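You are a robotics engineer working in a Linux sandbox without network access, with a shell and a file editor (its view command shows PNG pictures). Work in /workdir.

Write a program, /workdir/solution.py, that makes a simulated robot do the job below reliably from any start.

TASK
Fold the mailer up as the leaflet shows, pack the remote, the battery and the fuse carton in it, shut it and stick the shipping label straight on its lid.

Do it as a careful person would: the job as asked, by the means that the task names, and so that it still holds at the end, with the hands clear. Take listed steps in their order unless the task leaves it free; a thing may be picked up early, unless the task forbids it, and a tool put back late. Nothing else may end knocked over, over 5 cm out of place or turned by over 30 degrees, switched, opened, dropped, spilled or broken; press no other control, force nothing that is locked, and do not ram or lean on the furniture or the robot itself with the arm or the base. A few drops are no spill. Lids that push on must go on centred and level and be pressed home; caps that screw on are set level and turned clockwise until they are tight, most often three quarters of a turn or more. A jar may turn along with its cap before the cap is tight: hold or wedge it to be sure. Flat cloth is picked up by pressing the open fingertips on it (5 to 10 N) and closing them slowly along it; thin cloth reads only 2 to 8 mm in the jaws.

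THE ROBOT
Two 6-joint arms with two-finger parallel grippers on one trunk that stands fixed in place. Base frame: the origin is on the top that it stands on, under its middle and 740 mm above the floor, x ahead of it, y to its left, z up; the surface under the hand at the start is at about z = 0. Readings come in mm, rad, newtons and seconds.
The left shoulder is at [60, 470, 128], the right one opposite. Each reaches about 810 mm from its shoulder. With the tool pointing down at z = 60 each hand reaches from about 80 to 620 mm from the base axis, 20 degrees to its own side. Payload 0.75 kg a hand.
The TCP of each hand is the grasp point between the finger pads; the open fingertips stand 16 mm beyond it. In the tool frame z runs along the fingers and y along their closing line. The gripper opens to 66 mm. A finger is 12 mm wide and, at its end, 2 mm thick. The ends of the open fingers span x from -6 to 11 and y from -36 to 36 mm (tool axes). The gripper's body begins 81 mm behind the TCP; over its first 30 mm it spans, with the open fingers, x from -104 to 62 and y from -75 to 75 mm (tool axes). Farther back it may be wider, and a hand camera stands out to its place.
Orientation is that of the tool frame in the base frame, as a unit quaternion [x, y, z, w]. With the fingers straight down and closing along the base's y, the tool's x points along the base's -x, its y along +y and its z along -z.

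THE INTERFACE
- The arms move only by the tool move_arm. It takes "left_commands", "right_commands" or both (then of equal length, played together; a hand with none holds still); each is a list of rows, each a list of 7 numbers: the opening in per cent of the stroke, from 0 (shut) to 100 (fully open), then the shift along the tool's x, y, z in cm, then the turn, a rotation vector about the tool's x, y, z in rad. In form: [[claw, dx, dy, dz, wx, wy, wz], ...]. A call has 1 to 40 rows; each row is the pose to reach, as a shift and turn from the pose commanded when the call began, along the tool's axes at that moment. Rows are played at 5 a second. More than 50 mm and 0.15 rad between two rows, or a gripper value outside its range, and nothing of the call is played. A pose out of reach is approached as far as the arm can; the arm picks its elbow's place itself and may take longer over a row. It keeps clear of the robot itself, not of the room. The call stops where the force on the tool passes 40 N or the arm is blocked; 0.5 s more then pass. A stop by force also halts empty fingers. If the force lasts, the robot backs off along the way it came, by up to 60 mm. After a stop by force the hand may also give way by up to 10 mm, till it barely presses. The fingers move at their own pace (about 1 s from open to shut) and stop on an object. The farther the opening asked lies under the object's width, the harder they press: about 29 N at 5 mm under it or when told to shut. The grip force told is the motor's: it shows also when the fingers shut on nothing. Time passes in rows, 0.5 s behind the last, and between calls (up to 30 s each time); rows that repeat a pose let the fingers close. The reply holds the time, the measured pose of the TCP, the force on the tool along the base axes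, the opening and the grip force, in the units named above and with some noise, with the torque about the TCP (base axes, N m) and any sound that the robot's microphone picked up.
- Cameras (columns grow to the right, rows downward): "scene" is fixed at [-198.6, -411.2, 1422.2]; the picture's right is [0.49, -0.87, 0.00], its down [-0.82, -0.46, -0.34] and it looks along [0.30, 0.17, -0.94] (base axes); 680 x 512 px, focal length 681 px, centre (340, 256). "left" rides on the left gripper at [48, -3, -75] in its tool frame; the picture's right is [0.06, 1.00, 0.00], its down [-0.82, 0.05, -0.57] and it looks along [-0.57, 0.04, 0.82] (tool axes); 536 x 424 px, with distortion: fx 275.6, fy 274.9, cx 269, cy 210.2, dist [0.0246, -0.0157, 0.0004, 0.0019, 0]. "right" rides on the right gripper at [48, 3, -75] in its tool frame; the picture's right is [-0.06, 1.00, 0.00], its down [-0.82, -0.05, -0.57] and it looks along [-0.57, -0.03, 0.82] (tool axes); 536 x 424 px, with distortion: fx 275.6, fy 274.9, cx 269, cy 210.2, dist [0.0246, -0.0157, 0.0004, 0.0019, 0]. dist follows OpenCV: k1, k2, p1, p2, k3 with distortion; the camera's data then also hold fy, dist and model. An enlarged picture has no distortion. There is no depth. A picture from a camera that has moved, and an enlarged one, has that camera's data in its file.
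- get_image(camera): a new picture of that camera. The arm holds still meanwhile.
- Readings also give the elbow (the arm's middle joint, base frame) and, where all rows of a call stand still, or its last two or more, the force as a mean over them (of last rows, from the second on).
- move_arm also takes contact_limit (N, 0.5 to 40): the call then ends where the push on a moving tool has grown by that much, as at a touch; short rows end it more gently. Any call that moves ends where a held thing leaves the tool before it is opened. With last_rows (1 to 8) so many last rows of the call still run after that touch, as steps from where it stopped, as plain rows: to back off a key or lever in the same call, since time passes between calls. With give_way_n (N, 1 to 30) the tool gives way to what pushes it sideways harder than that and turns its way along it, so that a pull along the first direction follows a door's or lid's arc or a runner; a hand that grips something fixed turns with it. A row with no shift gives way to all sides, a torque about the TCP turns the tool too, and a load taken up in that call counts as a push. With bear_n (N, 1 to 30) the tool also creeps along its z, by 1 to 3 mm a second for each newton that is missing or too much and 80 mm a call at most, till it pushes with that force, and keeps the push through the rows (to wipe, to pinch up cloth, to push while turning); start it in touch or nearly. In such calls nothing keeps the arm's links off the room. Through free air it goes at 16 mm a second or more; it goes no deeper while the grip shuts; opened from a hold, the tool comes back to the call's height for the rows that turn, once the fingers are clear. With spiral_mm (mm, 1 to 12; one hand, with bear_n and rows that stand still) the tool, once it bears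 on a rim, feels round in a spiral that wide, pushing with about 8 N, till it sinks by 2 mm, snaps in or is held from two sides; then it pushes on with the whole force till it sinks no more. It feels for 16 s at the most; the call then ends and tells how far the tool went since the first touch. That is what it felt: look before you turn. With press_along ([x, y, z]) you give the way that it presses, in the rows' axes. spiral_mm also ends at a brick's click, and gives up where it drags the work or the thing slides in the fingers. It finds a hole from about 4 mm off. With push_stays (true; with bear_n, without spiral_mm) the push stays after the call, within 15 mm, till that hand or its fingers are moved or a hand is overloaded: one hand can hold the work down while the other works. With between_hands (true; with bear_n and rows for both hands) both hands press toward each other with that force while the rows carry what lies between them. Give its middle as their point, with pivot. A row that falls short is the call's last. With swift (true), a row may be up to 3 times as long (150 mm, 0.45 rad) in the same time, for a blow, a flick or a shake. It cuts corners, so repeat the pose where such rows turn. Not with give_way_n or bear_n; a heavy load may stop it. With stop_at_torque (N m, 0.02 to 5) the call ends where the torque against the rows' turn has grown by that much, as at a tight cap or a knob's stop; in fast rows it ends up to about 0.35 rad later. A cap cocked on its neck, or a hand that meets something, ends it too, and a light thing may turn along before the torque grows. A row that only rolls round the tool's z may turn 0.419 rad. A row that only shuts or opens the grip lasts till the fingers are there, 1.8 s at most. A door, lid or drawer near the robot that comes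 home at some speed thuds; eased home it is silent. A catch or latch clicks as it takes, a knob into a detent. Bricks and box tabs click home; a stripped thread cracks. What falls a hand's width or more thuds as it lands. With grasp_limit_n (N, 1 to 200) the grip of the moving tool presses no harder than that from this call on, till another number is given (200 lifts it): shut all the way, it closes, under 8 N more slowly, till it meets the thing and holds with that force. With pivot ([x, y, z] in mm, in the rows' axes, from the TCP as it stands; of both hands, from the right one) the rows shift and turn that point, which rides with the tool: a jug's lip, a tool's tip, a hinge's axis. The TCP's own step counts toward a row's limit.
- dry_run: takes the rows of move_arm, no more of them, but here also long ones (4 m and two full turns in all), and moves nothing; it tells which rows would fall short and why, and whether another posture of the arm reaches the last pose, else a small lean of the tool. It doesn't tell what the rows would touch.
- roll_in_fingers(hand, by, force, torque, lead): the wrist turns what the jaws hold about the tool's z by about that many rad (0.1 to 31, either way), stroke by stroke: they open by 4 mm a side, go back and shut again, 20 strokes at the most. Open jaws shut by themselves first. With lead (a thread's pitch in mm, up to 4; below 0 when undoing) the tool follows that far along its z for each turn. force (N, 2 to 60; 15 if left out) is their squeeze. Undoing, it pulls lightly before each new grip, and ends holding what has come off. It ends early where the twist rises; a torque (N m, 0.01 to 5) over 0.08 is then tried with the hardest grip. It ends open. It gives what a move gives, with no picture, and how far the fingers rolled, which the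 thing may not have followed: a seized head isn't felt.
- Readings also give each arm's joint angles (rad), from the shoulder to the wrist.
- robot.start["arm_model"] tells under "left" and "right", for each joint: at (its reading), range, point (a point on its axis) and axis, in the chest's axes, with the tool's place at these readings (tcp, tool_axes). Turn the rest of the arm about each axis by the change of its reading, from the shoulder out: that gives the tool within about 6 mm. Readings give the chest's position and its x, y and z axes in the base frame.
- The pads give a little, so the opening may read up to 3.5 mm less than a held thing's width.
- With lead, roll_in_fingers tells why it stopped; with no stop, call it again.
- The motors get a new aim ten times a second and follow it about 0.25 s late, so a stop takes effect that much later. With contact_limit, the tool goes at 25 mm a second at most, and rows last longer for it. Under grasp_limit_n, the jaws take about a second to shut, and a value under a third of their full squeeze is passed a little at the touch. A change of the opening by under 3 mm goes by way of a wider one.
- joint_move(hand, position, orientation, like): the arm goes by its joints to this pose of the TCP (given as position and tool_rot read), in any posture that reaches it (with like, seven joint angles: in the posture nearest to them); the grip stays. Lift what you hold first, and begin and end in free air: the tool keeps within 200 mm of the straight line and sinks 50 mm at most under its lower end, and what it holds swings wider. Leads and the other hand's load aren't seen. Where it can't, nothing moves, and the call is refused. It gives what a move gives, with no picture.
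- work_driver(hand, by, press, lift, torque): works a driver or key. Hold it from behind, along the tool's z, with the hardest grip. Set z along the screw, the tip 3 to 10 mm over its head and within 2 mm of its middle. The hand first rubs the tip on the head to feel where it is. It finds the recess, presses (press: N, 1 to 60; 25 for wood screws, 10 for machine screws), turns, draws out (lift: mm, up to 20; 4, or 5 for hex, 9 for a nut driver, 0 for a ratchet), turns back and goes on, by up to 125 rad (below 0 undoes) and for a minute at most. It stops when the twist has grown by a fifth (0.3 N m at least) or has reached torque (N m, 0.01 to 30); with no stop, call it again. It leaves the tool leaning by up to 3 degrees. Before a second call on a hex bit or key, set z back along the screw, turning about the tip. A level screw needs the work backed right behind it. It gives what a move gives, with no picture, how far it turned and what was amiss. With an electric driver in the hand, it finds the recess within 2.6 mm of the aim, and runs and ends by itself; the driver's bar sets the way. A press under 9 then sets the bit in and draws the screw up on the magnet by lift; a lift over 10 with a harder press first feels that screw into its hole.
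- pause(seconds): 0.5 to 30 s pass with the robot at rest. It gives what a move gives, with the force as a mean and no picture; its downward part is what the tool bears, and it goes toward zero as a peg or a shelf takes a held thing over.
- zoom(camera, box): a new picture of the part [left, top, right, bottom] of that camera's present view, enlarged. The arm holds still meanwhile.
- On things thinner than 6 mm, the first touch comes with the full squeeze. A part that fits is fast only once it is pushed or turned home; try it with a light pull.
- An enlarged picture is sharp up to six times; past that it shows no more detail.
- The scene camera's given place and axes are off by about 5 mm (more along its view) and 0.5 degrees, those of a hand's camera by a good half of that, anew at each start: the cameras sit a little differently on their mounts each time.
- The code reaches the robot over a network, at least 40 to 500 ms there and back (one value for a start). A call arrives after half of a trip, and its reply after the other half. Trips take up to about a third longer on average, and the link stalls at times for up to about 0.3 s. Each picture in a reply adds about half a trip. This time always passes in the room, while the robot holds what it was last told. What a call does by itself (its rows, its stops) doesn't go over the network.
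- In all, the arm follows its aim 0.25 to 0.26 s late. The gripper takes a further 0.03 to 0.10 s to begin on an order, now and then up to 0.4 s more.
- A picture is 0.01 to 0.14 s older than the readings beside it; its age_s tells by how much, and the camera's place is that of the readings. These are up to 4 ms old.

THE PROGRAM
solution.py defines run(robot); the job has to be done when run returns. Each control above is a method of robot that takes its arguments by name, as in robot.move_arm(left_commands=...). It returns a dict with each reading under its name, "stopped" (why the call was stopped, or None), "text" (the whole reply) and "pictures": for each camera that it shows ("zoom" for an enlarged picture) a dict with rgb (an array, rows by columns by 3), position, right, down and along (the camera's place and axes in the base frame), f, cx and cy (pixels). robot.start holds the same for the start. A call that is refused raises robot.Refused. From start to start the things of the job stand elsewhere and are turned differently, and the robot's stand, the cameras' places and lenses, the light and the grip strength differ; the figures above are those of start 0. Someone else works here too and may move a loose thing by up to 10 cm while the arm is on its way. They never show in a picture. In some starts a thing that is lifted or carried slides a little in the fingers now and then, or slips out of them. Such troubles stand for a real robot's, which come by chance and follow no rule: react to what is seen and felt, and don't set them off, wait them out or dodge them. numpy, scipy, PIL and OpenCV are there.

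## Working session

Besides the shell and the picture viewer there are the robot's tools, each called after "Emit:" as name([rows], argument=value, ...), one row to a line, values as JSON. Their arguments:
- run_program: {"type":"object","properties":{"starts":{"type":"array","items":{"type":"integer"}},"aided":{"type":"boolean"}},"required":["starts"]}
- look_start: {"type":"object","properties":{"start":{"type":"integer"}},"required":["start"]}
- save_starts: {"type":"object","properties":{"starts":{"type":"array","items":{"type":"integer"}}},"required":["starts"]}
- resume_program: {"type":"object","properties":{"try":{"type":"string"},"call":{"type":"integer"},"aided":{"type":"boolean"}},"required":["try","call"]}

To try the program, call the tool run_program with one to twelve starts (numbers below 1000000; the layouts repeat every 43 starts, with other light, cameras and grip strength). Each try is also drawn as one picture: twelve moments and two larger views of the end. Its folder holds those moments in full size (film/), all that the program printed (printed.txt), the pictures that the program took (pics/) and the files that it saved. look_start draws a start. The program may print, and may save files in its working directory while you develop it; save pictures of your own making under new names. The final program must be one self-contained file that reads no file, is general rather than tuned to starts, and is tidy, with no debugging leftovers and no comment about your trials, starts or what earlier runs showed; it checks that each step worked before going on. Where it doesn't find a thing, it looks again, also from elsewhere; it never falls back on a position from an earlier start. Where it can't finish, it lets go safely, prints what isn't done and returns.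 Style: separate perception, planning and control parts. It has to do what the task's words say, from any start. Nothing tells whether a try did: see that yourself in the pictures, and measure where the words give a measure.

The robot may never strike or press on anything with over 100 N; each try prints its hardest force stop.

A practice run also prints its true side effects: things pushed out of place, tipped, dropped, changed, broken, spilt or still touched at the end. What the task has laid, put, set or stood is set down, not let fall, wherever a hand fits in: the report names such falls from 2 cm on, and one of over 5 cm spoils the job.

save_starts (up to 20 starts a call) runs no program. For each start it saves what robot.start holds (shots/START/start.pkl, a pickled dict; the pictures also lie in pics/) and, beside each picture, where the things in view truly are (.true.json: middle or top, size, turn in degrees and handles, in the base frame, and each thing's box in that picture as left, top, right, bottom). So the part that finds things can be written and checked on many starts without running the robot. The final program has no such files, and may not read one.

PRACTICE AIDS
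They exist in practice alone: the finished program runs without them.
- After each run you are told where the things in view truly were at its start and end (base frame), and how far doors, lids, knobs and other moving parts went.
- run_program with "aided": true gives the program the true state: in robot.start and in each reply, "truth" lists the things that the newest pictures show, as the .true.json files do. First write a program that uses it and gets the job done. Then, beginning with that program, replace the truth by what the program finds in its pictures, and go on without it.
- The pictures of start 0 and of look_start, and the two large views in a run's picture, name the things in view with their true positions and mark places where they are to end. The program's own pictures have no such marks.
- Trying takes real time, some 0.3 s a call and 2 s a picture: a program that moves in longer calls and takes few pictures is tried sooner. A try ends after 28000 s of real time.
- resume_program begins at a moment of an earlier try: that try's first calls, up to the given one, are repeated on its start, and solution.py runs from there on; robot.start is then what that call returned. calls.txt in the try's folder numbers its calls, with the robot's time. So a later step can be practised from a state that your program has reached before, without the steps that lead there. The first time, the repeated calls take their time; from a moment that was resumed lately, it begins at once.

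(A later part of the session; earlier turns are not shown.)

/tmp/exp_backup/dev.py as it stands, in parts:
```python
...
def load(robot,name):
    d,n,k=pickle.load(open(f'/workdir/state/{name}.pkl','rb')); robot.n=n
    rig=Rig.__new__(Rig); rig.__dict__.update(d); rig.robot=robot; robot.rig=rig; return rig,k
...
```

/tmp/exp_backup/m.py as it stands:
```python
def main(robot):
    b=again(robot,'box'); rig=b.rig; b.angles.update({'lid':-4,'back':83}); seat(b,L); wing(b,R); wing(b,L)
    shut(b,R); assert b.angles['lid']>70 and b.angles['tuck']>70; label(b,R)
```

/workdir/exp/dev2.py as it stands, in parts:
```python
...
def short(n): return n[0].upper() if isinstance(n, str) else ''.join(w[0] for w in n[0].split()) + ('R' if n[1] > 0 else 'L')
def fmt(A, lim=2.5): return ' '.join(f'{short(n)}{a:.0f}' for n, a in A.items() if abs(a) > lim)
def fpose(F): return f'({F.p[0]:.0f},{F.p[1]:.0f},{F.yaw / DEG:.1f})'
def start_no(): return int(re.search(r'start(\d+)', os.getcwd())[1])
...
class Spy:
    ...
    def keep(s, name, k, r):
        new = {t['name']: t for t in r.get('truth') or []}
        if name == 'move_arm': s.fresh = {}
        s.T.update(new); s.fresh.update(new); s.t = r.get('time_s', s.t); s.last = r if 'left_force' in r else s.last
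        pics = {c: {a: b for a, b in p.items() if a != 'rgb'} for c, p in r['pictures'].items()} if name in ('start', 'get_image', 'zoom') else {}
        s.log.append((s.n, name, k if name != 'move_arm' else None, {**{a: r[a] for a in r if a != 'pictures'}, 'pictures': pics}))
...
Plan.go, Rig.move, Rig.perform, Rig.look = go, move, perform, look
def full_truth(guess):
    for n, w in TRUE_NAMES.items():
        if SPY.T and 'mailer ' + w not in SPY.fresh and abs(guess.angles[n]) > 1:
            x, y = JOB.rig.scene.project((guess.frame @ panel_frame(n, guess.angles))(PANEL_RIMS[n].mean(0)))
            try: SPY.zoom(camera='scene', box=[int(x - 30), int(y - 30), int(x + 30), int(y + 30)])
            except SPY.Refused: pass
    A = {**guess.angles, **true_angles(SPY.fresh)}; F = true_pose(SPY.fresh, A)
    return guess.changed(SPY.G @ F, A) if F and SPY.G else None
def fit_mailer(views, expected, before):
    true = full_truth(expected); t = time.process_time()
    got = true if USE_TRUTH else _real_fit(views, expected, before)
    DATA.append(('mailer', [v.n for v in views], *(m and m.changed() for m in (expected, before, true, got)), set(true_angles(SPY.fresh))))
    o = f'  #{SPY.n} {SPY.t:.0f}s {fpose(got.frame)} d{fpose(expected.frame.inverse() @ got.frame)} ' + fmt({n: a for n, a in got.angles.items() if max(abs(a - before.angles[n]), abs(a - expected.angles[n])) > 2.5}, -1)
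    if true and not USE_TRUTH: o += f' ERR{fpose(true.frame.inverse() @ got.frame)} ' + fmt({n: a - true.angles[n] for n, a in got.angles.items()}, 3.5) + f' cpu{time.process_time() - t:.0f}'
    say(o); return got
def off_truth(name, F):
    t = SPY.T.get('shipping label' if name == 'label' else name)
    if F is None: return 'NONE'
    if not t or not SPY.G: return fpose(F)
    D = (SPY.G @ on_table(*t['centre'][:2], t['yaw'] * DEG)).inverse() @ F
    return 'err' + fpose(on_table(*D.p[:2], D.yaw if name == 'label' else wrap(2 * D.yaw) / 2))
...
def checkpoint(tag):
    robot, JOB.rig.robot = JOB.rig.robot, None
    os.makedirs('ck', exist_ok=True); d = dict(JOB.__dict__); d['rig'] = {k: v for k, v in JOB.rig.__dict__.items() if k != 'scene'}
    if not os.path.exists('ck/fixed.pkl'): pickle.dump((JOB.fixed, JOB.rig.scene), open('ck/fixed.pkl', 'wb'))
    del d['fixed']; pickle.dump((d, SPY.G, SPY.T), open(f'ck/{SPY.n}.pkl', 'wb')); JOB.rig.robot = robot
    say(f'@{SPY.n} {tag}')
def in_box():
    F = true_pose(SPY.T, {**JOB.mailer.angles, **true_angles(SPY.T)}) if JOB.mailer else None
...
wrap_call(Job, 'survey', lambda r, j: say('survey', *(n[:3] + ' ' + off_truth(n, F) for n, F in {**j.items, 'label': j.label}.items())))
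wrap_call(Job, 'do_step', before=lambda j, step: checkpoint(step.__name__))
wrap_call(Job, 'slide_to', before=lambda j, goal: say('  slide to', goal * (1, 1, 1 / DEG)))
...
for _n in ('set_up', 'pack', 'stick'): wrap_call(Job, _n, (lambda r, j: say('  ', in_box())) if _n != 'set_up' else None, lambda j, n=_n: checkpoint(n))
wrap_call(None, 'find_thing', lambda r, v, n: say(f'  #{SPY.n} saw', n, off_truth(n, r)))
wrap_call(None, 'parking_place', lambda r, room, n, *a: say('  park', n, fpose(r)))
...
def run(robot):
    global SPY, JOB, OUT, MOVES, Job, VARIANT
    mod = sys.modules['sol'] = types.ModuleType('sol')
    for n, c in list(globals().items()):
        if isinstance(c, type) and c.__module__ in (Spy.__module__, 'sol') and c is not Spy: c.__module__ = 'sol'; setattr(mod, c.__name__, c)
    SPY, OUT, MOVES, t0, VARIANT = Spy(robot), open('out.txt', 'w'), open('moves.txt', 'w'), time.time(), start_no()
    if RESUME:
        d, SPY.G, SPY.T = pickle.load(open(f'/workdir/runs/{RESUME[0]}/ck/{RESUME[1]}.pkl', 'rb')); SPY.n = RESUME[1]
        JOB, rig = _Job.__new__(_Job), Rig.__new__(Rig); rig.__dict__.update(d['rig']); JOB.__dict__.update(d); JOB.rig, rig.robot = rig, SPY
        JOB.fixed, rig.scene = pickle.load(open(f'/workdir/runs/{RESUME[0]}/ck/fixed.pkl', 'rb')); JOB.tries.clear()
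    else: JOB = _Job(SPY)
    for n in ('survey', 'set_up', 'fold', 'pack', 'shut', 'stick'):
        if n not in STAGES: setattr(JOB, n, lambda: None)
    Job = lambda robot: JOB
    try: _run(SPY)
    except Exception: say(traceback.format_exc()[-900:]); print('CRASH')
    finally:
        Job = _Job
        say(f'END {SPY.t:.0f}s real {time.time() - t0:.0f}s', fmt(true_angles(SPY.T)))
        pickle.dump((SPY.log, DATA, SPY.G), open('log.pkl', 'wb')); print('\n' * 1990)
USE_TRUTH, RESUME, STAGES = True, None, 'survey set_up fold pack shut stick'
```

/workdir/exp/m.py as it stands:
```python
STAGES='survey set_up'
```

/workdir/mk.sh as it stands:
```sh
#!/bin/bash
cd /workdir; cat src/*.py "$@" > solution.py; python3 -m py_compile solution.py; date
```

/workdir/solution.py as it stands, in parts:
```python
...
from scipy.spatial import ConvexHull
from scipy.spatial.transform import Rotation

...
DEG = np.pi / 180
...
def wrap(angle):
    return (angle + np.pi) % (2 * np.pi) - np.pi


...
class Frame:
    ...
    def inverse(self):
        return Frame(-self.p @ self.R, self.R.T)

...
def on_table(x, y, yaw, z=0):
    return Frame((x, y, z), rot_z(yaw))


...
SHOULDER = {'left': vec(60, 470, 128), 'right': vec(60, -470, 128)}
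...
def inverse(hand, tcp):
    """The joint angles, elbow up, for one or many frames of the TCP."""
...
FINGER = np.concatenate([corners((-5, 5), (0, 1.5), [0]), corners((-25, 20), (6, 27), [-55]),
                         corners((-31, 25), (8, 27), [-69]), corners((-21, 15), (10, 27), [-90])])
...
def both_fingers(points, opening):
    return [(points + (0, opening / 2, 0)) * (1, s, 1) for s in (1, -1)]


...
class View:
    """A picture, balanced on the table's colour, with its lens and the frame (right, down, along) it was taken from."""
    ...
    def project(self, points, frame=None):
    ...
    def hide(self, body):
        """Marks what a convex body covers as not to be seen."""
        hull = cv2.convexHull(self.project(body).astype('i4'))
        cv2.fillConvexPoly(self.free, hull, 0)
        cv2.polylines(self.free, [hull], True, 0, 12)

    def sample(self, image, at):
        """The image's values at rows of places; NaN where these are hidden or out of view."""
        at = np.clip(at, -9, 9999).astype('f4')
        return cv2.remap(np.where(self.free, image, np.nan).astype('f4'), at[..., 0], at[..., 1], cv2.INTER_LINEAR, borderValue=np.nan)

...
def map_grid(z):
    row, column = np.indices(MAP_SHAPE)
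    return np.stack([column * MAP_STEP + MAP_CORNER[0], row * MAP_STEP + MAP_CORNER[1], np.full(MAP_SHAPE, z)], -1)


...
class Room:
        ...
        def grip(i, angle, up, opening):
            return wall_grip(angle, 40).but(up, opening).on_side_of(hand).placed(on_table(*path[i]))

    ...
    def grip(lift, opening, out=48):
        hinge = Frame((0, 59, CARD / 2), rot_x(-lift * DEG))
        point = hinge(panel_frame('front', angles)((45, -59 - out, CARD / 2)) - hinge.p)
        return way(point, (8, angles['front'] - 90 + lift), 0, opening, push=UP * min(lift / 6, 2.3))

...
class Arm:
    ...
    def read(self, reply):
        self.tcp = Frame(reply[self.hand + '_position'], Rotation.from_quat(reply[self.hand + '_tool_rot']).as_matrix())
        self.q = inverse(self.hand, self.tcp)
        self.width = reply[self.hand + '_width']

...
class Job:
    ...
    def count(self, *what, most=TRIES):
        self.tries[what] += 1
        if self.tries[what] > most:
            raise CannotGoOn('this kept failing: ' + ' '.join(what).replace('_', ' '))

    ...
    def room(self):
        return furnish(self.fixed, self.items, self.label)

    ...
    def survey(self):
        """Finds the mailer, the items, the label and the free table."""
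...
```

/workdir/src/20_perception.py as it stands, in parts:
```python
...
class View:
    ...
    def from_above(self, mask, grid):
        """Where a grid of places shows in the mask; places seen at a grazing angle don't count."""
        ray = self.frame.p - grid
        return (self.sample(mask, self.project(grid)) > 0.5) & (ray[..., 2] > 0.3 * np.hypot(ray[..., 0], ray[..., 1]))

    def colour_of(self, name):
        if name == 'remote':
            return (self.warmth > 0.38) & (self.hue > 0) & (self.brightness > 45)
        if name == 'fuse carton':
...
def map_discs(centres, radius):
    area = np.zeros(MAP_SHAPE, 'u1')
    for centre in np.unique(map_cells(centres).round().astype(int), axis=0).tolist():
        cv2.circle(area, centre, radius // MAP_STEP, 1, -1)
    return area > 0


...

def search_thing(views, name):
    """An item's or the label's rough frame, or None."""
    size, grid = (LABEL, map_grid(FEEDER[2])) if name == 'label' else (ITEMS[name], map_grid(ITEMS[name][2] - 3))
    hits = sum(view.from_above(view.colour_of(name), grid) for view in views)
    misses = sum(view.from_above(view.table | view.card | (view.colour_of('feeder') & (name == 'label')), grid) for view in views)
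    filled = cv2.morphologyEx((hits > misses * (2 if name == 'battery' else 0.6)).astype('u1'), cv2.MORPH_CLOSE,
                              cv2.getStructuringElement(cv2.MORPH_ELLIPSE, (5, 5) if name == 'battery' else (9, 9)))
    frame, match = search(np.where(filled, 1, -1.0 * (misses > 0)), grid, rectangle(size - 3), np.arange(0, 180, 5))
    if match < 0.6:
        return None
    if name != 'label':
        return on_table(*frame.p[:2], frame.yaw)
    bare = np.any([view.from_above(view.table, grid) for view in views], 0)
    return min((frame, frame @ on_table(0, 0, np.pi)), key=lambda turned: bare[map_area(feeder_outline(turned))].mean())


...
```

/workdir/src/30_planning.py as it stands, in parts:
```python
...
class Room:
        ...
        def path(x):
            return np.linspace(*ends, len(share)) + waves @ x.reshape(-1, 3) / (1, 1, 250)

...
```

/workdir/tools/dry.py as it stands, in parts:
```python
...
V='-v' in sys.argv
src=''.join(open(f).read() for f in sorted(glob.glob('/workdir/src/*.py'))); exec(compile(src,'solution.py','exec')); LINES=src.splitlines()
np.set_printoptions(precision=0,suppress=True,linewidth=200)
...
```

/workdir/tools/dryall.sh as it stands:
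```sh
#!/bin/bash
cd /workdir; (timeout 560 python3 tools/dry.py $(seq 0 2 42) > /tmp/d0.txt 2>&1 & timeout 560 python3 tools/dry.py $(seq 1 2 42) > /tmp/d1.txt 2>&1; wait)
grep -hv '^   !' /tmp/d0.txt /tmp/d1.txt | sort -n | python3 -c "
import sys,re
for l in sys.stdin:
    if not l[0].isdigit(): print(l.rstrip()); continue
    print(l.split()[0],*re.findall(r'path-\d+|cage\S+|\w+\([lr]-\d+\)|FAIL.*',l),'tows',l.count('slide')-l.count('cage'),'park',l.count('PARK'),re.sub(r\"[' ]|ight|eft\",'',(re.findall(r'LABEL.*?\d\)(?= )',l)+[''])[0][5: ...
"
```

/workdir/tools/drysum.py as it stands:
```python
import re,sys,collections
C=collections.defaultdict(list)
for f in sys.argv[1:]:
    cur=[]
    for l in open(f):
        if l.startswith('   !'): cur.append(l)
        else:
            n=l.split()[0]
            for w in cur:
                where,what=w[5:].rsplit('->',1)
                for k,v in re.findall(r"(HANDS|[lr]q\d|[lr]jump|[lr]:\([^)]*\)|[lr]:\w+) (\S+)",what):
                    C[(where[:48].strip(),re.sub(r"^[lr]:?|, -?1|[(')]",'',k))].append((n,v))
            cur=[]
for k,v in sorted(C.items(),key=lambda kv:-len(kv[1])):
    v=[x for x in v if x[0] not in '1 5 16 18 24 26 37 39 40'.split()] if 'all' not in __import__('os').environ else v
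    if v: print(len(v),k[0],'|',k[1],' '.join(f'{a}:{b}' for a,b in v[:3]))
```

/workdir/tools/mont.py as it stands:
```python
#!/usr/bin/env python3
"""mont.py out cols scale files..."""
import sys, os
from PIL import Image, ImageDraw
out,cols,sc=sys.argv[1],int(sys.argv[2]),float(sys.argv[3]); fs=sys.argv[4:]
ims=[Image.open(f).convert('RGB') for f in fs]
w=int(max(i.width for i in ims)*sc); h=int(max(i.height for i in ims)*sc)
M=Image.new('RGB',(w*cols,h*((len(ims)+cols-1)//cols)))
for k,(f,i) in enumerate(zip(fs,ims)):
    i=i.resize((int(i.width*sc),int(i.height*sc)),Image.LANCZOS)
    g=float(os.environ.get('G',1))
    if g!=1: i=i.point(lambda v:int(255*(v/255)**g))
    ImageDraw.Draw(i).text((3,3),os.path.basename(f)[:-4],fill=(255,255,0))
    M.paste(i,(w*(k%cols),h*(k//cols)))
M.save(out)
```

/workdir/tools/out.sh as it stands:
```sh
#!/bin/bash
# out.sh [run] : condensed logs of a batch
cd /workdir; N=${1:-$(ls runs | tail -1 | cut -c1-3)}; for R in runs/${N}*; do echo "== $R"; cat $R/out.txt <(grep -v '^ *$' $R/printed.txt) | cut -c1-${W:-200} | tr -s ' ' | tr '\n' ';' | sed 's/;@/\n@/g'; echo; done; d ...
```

```bash
cd /workdir && sed -i "s/d = dict(JOB.__dict__); d\['rig'\]/d = {k: v for k, v in JOB.__dict__.items() if not callable(v) or k == 'label'}; d['rig']/; s/say(traceback.format_exc()\[-900:\])/say(*[f'{f.name}:{f.lineno}' for f in traceback.extract_tb(sys.exc_info()[2])[-5:]], repr(sys.exc_info()[1])[:200])/" exp/dev2.py && cat > tools/rep.py <<'E'
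"""offline replay helpers"""
import sys,os,pickle,glob,json,time,types,numpy as np
from PIL import Image
sol=types.ModuleType('sol'); sys.modules['sol']=sol
exec(compile(''.join(open(f).read() for f in sorted(glob.glob('/workdir/src/*.py'))),'/workdir/solution.py','exec'),sol.__dict__)
globals().update({k:v for k,v in sol.__dict__.items() if not k.startswith('__')})
np.set_printoptions(precision=1,suppress=True,linewidth=200)
def short(n): return n[0].upper() if isinstance(n, str) else ''.join(w[0] for w in n[0].split()) + ('R' if n[1] > 0 else 'L')
def fmt(A, lim=2.5): return ' '.join(f'{short(n)}{a:.0f}' for n, a in A.items() if abs(a) > lim)
def fpose(F): return f'({F.p[0]:.0f},{F.p[1]:.0f},{F.yaw / DEG:.1f})' if F else 'NONE'
class Replay:
    class Refused(Exception): pass
    def __init__(s,d):
        s.d=d if '/' in d else '/workdir/runs/'+d; s.log,s.data,s.G=pickle.load(open(s.d+'/log.pkl','rb')); s.i=0; s.byn={e[0]:e for e in s.log}
        s.views={e[1]:e for e in s.data if e[0]=='view'}
    @property
    def start(s): return s.reply(0)
    def reply(s,n):
        r=dict(s.byn[n][3]); r['pictures']={c:{**p,'rgb':np.array(Image.open(f'{s.d}/pics/{n:03d}_{c}.png').convert('RGB'))} for c,p in r['pictures'].items()}; return r
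    def next(s,name):
        s.i+=1; assert s.log[s.i][1]==name,(s.i,name,s.log[s.i][1]); return s.reply(s.log[s.i][0])
    def move_arm(s,**k): return s.next('move_arm')
    def get_image(s,**k): return s.next('get_image')
    def zoom(s,**k): return s.next('zoom')
    def truth(s,n): return {t['name']:t for e in s.log if e[0]<=n for t in e[3].get('truth') or []}
    def view(s,n):
        _,_,hand,frame,q,mount,width,_=s.views[n]; v=View(s.reply(n)['pictures'][hand],frame); v.hand,v.q,v.n,v.grip=hand,q,n,frame@mount.inverse()
        for f in both_fingers(FINGER,width): v.hide(v.grip(f))
        return v
    def err(s,name,F,n):
        t=s.truth(n)['shipping label' if name=='label' else name]
        if F is None: return None
        D=(s.G@on_table(*t['centre'][:2],t['yaw']*DEG)).inverse()@F
        return on_table(*D.p[:2],D.yaw if name=='label' else wrap(2*D.yaw)/2)
def save(name,tiles,cols,scale=1):
    tiles=[np.clip(t,0,255).astype('u1') for t in tiles]; tiles+=[0*tiles[0]]*(-len(tiles)%cols)
    im=np.vstack([np.hstack(tiles[i:i+cols]) for i in range(0,len(tiles),cols)])
    Image.fromarray(cv2.resize(im,None,fx=scale,fy=scale,interpolation=cv2.INTER_AREA if scale<1 else cv2.INTER_CUBIC)).save(name)
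E
cat > tools/surv.py <<'E'
from rep import *
tiles=[]
for d in sys.argv[1:]:
    r=Replay(d); job=Job(r); keep=[]; os_=Job.search
    job.search=lambda n,v:(keep.append(v),os_(job,n,v))[1]; t=time.time()
    try: job.survey()
    except AssertionError: print(d,'needs more views',len(keep)); continue
    print(d.split('/')[-1],*(n[:3]+fpose(r.err(n,F,17)) for n,F in {**job.items,'label':job.label}.items()),f'{time.time()-t:.0f}s')
    g=map_grid(8); S=np.array([[v.sample(v.rgb[...,c],v.project(g)) for c in range(3)] for v in keep[0]])
    import warnings; warnings.simplefilter('ignore'); im=np.nan_to_num(np.moveaxis(np.nanmedian(S,0),0,-1))*1.3
    for n,(h,D) in job.room.things.items(): im[abs(D-2)<3]=(255,0,0) if n=='tall' else (255,255,255)
    tiles.append(im.transpose(1,0,2)[::-1,::-1])
save('/tmp/a.png',tiles,4)
E
python3 tools/surv.py runs/032*; python3 tools/mont.py /tmp/b.png 5 0.55 $(ls runs/032_start13/pics/*left.png | tail -5) $(ls runs/032_start13/pics/*right.png | tail -5)
```

```text
Traceback (most recent call last):
  File "/workdir/tools/surv.py", line 6, in <module>
    try: job.survey()
         ~~~~~~~~~~^^
  File "/workdir/solution.py", line 1547, in survey
    views += self.look_from([w], middle)
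             ~~~~~~~~~~~~~~^^^^^^^^^^^^^
  File "/workdir/solution.py", line 1523, in look_from
    views += [self.rig.look(hand) for hand in HANDS]
              ~~~~~~~~~~~~~^^^^^^
  File "/workdir/solution.py", line 1466, in look
    view = View(self.robot.get_image(camera=hand)['pictures'][hand])
                ~~~~~~~~~~~~~~~~~~~~^^^^^^^^^^^^^
  File "/workdir/tools/rep.py", line 23, in get_image
    def get_image(s,**k): return s.next('get_image')
                                 ~~~~~~^^^^^^^^^^^^^
  File "/workdir/tools/rep.py", line 21, in next
    s.i+=1; assert s.log[s.i][1]==name,(s.i,name,s.log[s.i][1]); return s.reply(s.log[s.i][0])
                                                                        ~~~~~~~^^^^^^^^^^^^^^^
  File "/workdir/tools/rep.py", line 19, in reply
    r=dict(s.byn[n][3]); r['pictures']={c:{**p,'rgb':np.array(Image.open(f'{s.d}/pics/{n:03d}_{c}.png').convert('RGB'))} for c,p in r['pictures'].items()}; return r
                                                              ~~~~~~~~~~^^^^^^^^^^^^^^^^^^^^^^^^^^^^^^^
FileNotFoundError: [Errno 2] No such file or directory: 'runs/032_start0/pics/006_left.png'
```

View /tmp/a.png

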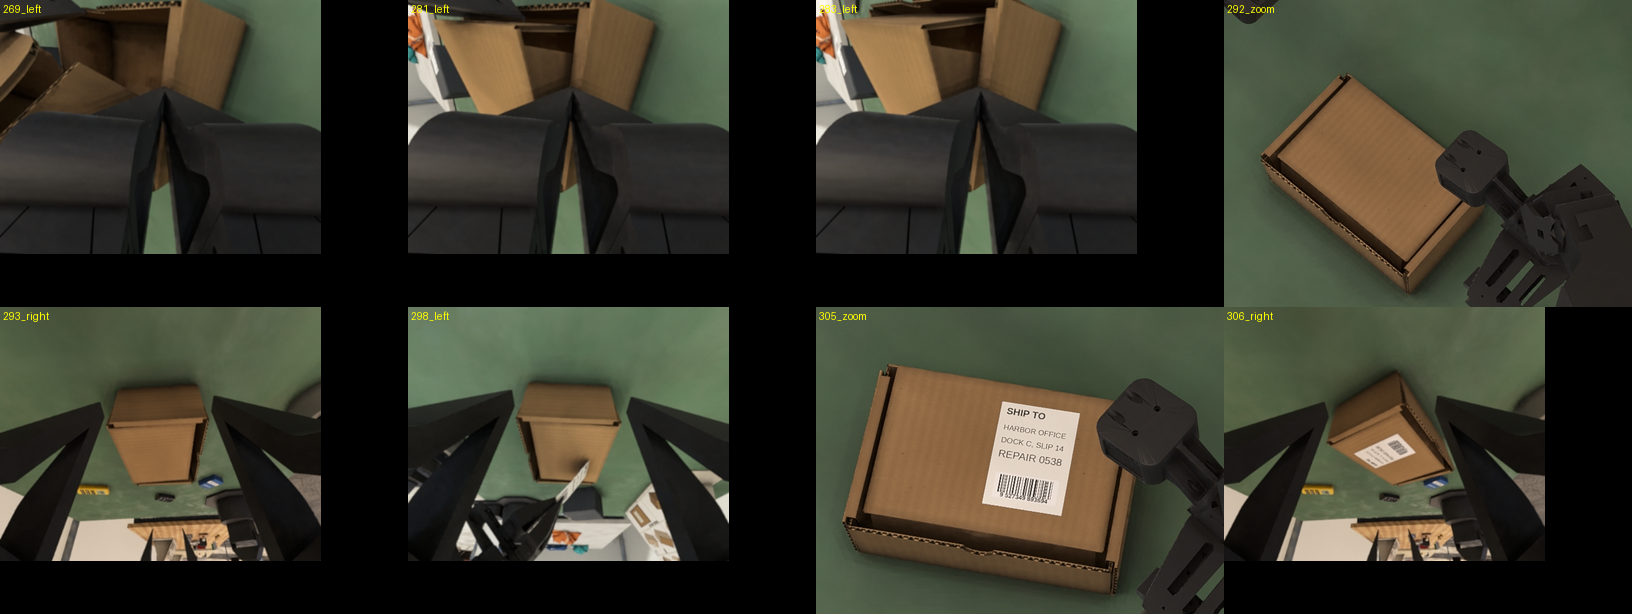

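View /tmp/b.png

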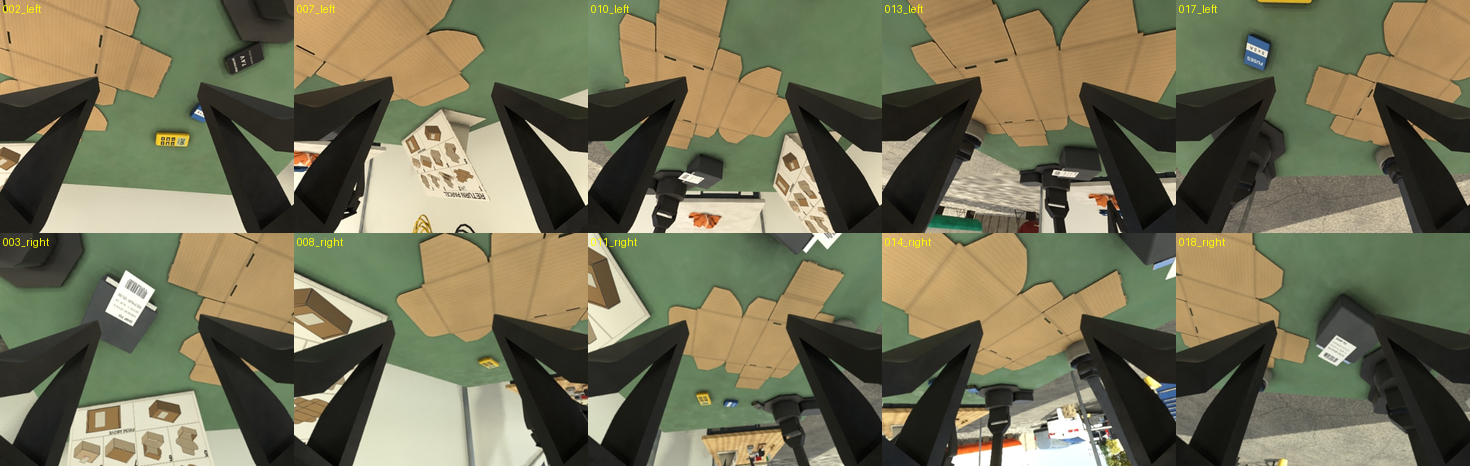

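```bash
cd /workdir && ls runs/032_start13/pics/*.png | head -8 | xargs -n1 basename | tr '\n' ' '; sed -n 3,7p runs/032_start13/calls.txt | cut -c1-80; python3 - <<'E'
p='/workdir/tools/rep.py'; s=open(p).read()
s=s.replace("""        s.views={e[1]""","""        s.files={}
        for c in('left','right','zoom'):
            ns=[e[0] for e in s.log[1:] if c in e[3]['pictures']]; fs=sorted(glob.glob(f'{s.d}/pics/*_{c}.png'),key=lambda f:int(os.path.basename(f).split('_')[0]))
            s.files.update({(n,c):f for n,f in zip(ns[::-1],fs[::-1])})
        s.views={e[1]""").replace("Image.open(f'{s.d}/pics/{n:03d}_{c}.png')","Image.open(s.files.get((n,c),f'{s.d}/pics/000_{c}.png'))")
open(p,'w').write(s)
E
python3 tools/surv.py runs/032* 2>&1 | tail -12
```

```text
000_left.png 000_right.png 000_scene.png 002_left.png 003_right.png 004_zoom.png 007_left.png 008_right.png 3 2.9 s get_image
4 3.0 s zoom
5 5.7 s move_arm
6 5.8 s get_image
7 5.9 s get_image
032_start0 rem(1,-1,0.9) bat(-2,-4,-1.1) fus(-1,2,-5.1) lab(2,-1,-3.1) 4s
032_start13 rem(-10,-24,-1.8) bat(445,236,-59.8) fus(1,-1,-7.8) lab(1,-0,4.2) 4s
032_start2 rem(1,1,3.0) bat(1,-0,-2.0) fus(4,1,-8.0) lab(1,2,-0.0) 4s
032_start22 rem(-7,3,10.7) bat(4,2,-3.3) fus(1,-2,-5.3) lab(2,-0,1.7) 3s
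032_start37 rem(-3,3,2.3) bat(-2,-4,-1.7) fus(1,-4,-5.7) lab(-2,3,-4.7) 4s
032_start39 rem(-8,2,7.7) bat(-1,1,0.7) fus(-8,9,-87.3) lab(0,2,-7.3) 3s
032_start5 rem(1,2,-4.7) bat(-2,1,-0.7) fus(2,-1,-0.7) lab(-1,-3,-0.7) 3s
032_start7 rem(5,-1,-8.2) bat(-1,-9,-1.2) fus(8,17,-80.2) lab(1,1,3.8) 3s
```

View /tmp/a.png

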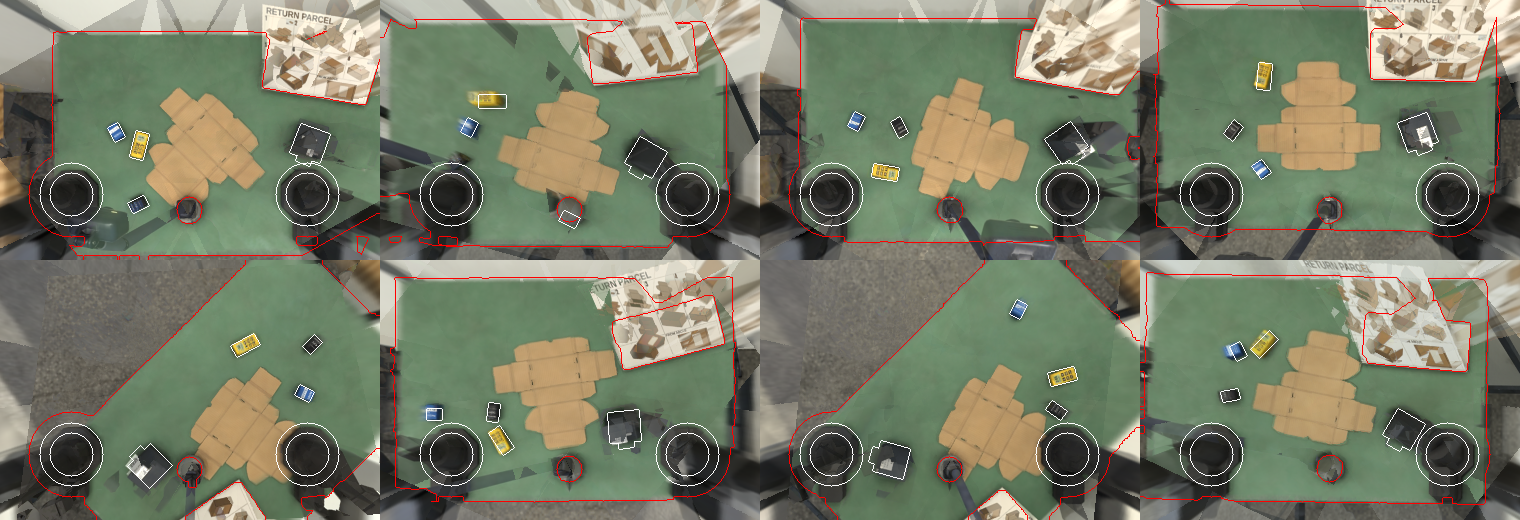

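```bash
cd /workdir && python3 - <<'E'
p='src/20_perception.py'; s=open(p).read()
s=s.replace('''        """Where a grid of places shows in the mask; places seen at a grazing angle don't count."""
        ray = self.frame.p - grid
        return (self.sample(mask, self.project(grid)) > 0.5) & (ray[..., 2] > 0.3 * np.hypot(ray[..., 0], ray[..., 1]))
''','''        """Where a grid of places shows in the mask; places seen at a grazing angle don't count."""
        return (self.sample(mask, self.project(grid)) > 0.5) & (self.steepness(grid) > 0.29)

    def steepness(self, points):
        ray = self.frame.p - points
        return ray[..., 2] / np.linalg.norm(ray, axis=-1)
''')
s=s.replace('''    hits = sum(view.from_above(view.colour_of(name), grid) for view in views)
    misses = sum(view.from_above(view.table | view.card | (view.colour_of('feeder') & (name == 'label')), grid) for view in views)
''','''    hits, misses = 0, 9 * map_discs([np.zeros(3)], 48)
    for view in views:
        weight = view.steepness(grid) ** 4 * ~map_discs(list(SHOULDER.values()), 104)
        hits += weight * view.from_above(view.colour_of(name), grid)
        misses = misses + weight * view.from_above(view.table | view.card | (view.colour_of('feeder') & (name == 'label')), grid)
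''')
open(p,'w').write(s)
E
python3 tools/surv.py runs/032* 2>&1 | tail -12
cat > tools/devtest.py <<'E'
"""runs the dev build against a replayed survey followed by a perfect fake robot, to catch crashes"""
import rep,sys,os,numpy as np
os.makedirs('/tmp/t_start22',exist_ok=True); os.chdir('/tmp/t_start22')
G={'__name__':'solution'}; exec(compile(open('/workdir/solution.py').read(),'/workdir/solution.py','exec'),G)
class R(rep.Replay):
    def next(s,name):
        if s.i+1<len(s.log): s.i+=1; return s.reply(s.i)
        r=dict(s.reply({'move_arm':14,'get_image':9,'zoom':4}[name])); r['pictures']={**r['pictures'],**s.reply(10)['pictures']}; J=G['JOB']
        for h in('left','right'):
            a=J.rig[h]; F=G['forward'](h,a.wanted); r[h+'_position']=F.p; r[h+'_tool_rot']=G['Rotation'].from_matrix(F.R).as_quat(); r[h+'_width']=a.aim.opening+2
        return r
ft=G['full_truth']; G['full_truth']=lambda m:(ft(m),m)[1]; G['USE_TRUTH']=True
G['search_thing_']=G['search_thing']
G['find_thing']=lambda v,n:G['JOB'].label if n=='label' else G['JOB'].items[n]
G['run'](R('032_start22'))
E
echo "" > exp/m.py; ./mk.sh exp/dev2.py exp/m.py; python3 tools/devtest.py | grep -v '^$'; cut -c1-150 /tmp/t_start22/out.txt | (head -8; tail -6); du -sh /tmp/t_start22/*; sed -n 30,31p /tmp/t_start22/moves.txt; ls runs/032_start22
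```

```text
032_start0 rem(1,-1,0.9) bat(-2,-4,-1.1) fus(-1,2,-5.1) lab(-0,7,1.9) 3s
032_start13 rem(-1,-1,-1.8) bat(4,1,-4.8) fus(-0,3,-7.8) lab(1,-0,4.2) 3s
032_start2 rem(1,1,3.0) bat(1,-0,-2.0) fus(4,1,7.0) lab(-4,1,-5.0) 3s
032_start22 rem(-3,4,5.7) bat(1,-0,1.7) fus(1,-2,-5.3) lab(2,-0,1.7) 3s
032_start37 rem(-3,3,2.3) bat(-2,-4,-1.7) fus(1,-4,-5.7) lab(-2,3,-4.7) 3s
032_start39 rem(-5,-0,2.7) bat(-1,1,0.7) fus(-8,1,-12.3) lab(0,2,-7.3) 3s
032_start5 rem(1,2,-4.7) bat(0,-2,4.3) fus(-0,3,-0.7) lab(-2,1,-0.7) 3s
032_start7 rem(5,-1,1.8) bat(-4,-4,-11.2) fus(6,13,-80.2) lab(1,1,3.8) 3s
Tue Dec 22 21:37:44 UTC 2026
calib 10 / 10 (286,44,-89.6) gauge (7,-2,-0.7)
survey rem err(-3,4,5.7) bat err(1,-0,1.7) fus err(1,-2,-5.3) lab err(2,-0,1.7)
@17 set_up
  slide to [255.  60. -97.]
  #26 14s (255,60,-97.0) d(0,0,0.0) 
calib 8 / 8 (286,44,-90.0) gauge (7,-3,-1.1)
@38 raise_front
  by right slack 1
14M	/tmp/t_start22/ck
308K	/tmp/t_start22/log.pkl
28K	/tmp/t_start22/moves.txt
4.0K	/tmp/t_start22/out.txt
#44 14s raise_front:872 r[50 -67 63] e[0. -0. 0.] F[0 0 -4] w68 l[50 32 3] e[0. 0. 0.] F[0 -1 -4] w2 | [288, 51, 2] -89 t0 
#45 14s raise_front:874 r[50 -76 76] e[0. -0. 0.] F[0 0 -4] w68 l[50 32 3] e[0. 0. 0.] F[0 -1 -4] w2 | [288, 51, 2] -89 t0 
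calls.txt
ck
film
film.png
log.pkl
moves.txt
out.txt
pics
printed.txt
solution.py
```

```bash
cd /workdir && tail -4 /tmp/t_start22/out.txt | cut -c1-200; python3 - <<'E'
p='exp/dev2.py'; s=open(p).read()
s=s.replace("""    if not os.path.exists('ck/fixed.pkl'): pickle.dump((JOB.fixed, JOB.rig.scene), open('ck/fixed.pkl', 'wb'))
""","""    if not os.path.exists('ck/fixed.pkl'):
        sc = View.__new__(View); sc.__dict__.update({k: v for k, v in JOB.rig.scene.__dict__.items() if k in ('focal', 'centre', 'dist', 'frame', 'free')})
        pickle.dump((JOB.fixed, sc), open('ck/fixed.pkl', 'wb'))
""")
open(p,'w').write(s)
E
rm -rf /tmp/t_start22; ./mk.sh exp/dev2.py exp/m.py; python3 tools/devtest.py | grep -v '^$'; tail -1 /tmp/t_start22/out.txt; du -sh /tmp/t_start22/ck
```

```text
  label (4, ('right', (35, -65, 180), 1))
  #377 14s (300,0,-90.0) d(0,0,0.0) 
   rem[-220  252    8] 164 t0 bat[-345   32    8] -37 t0 fus[-231 -124    8] 40 t0 shi[410 -21  75] 18 t0
END 14s real 26s 
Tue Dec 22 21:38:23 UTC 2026
END 14s real 31s 
1.8M	/tmp/t_start22/ck
```

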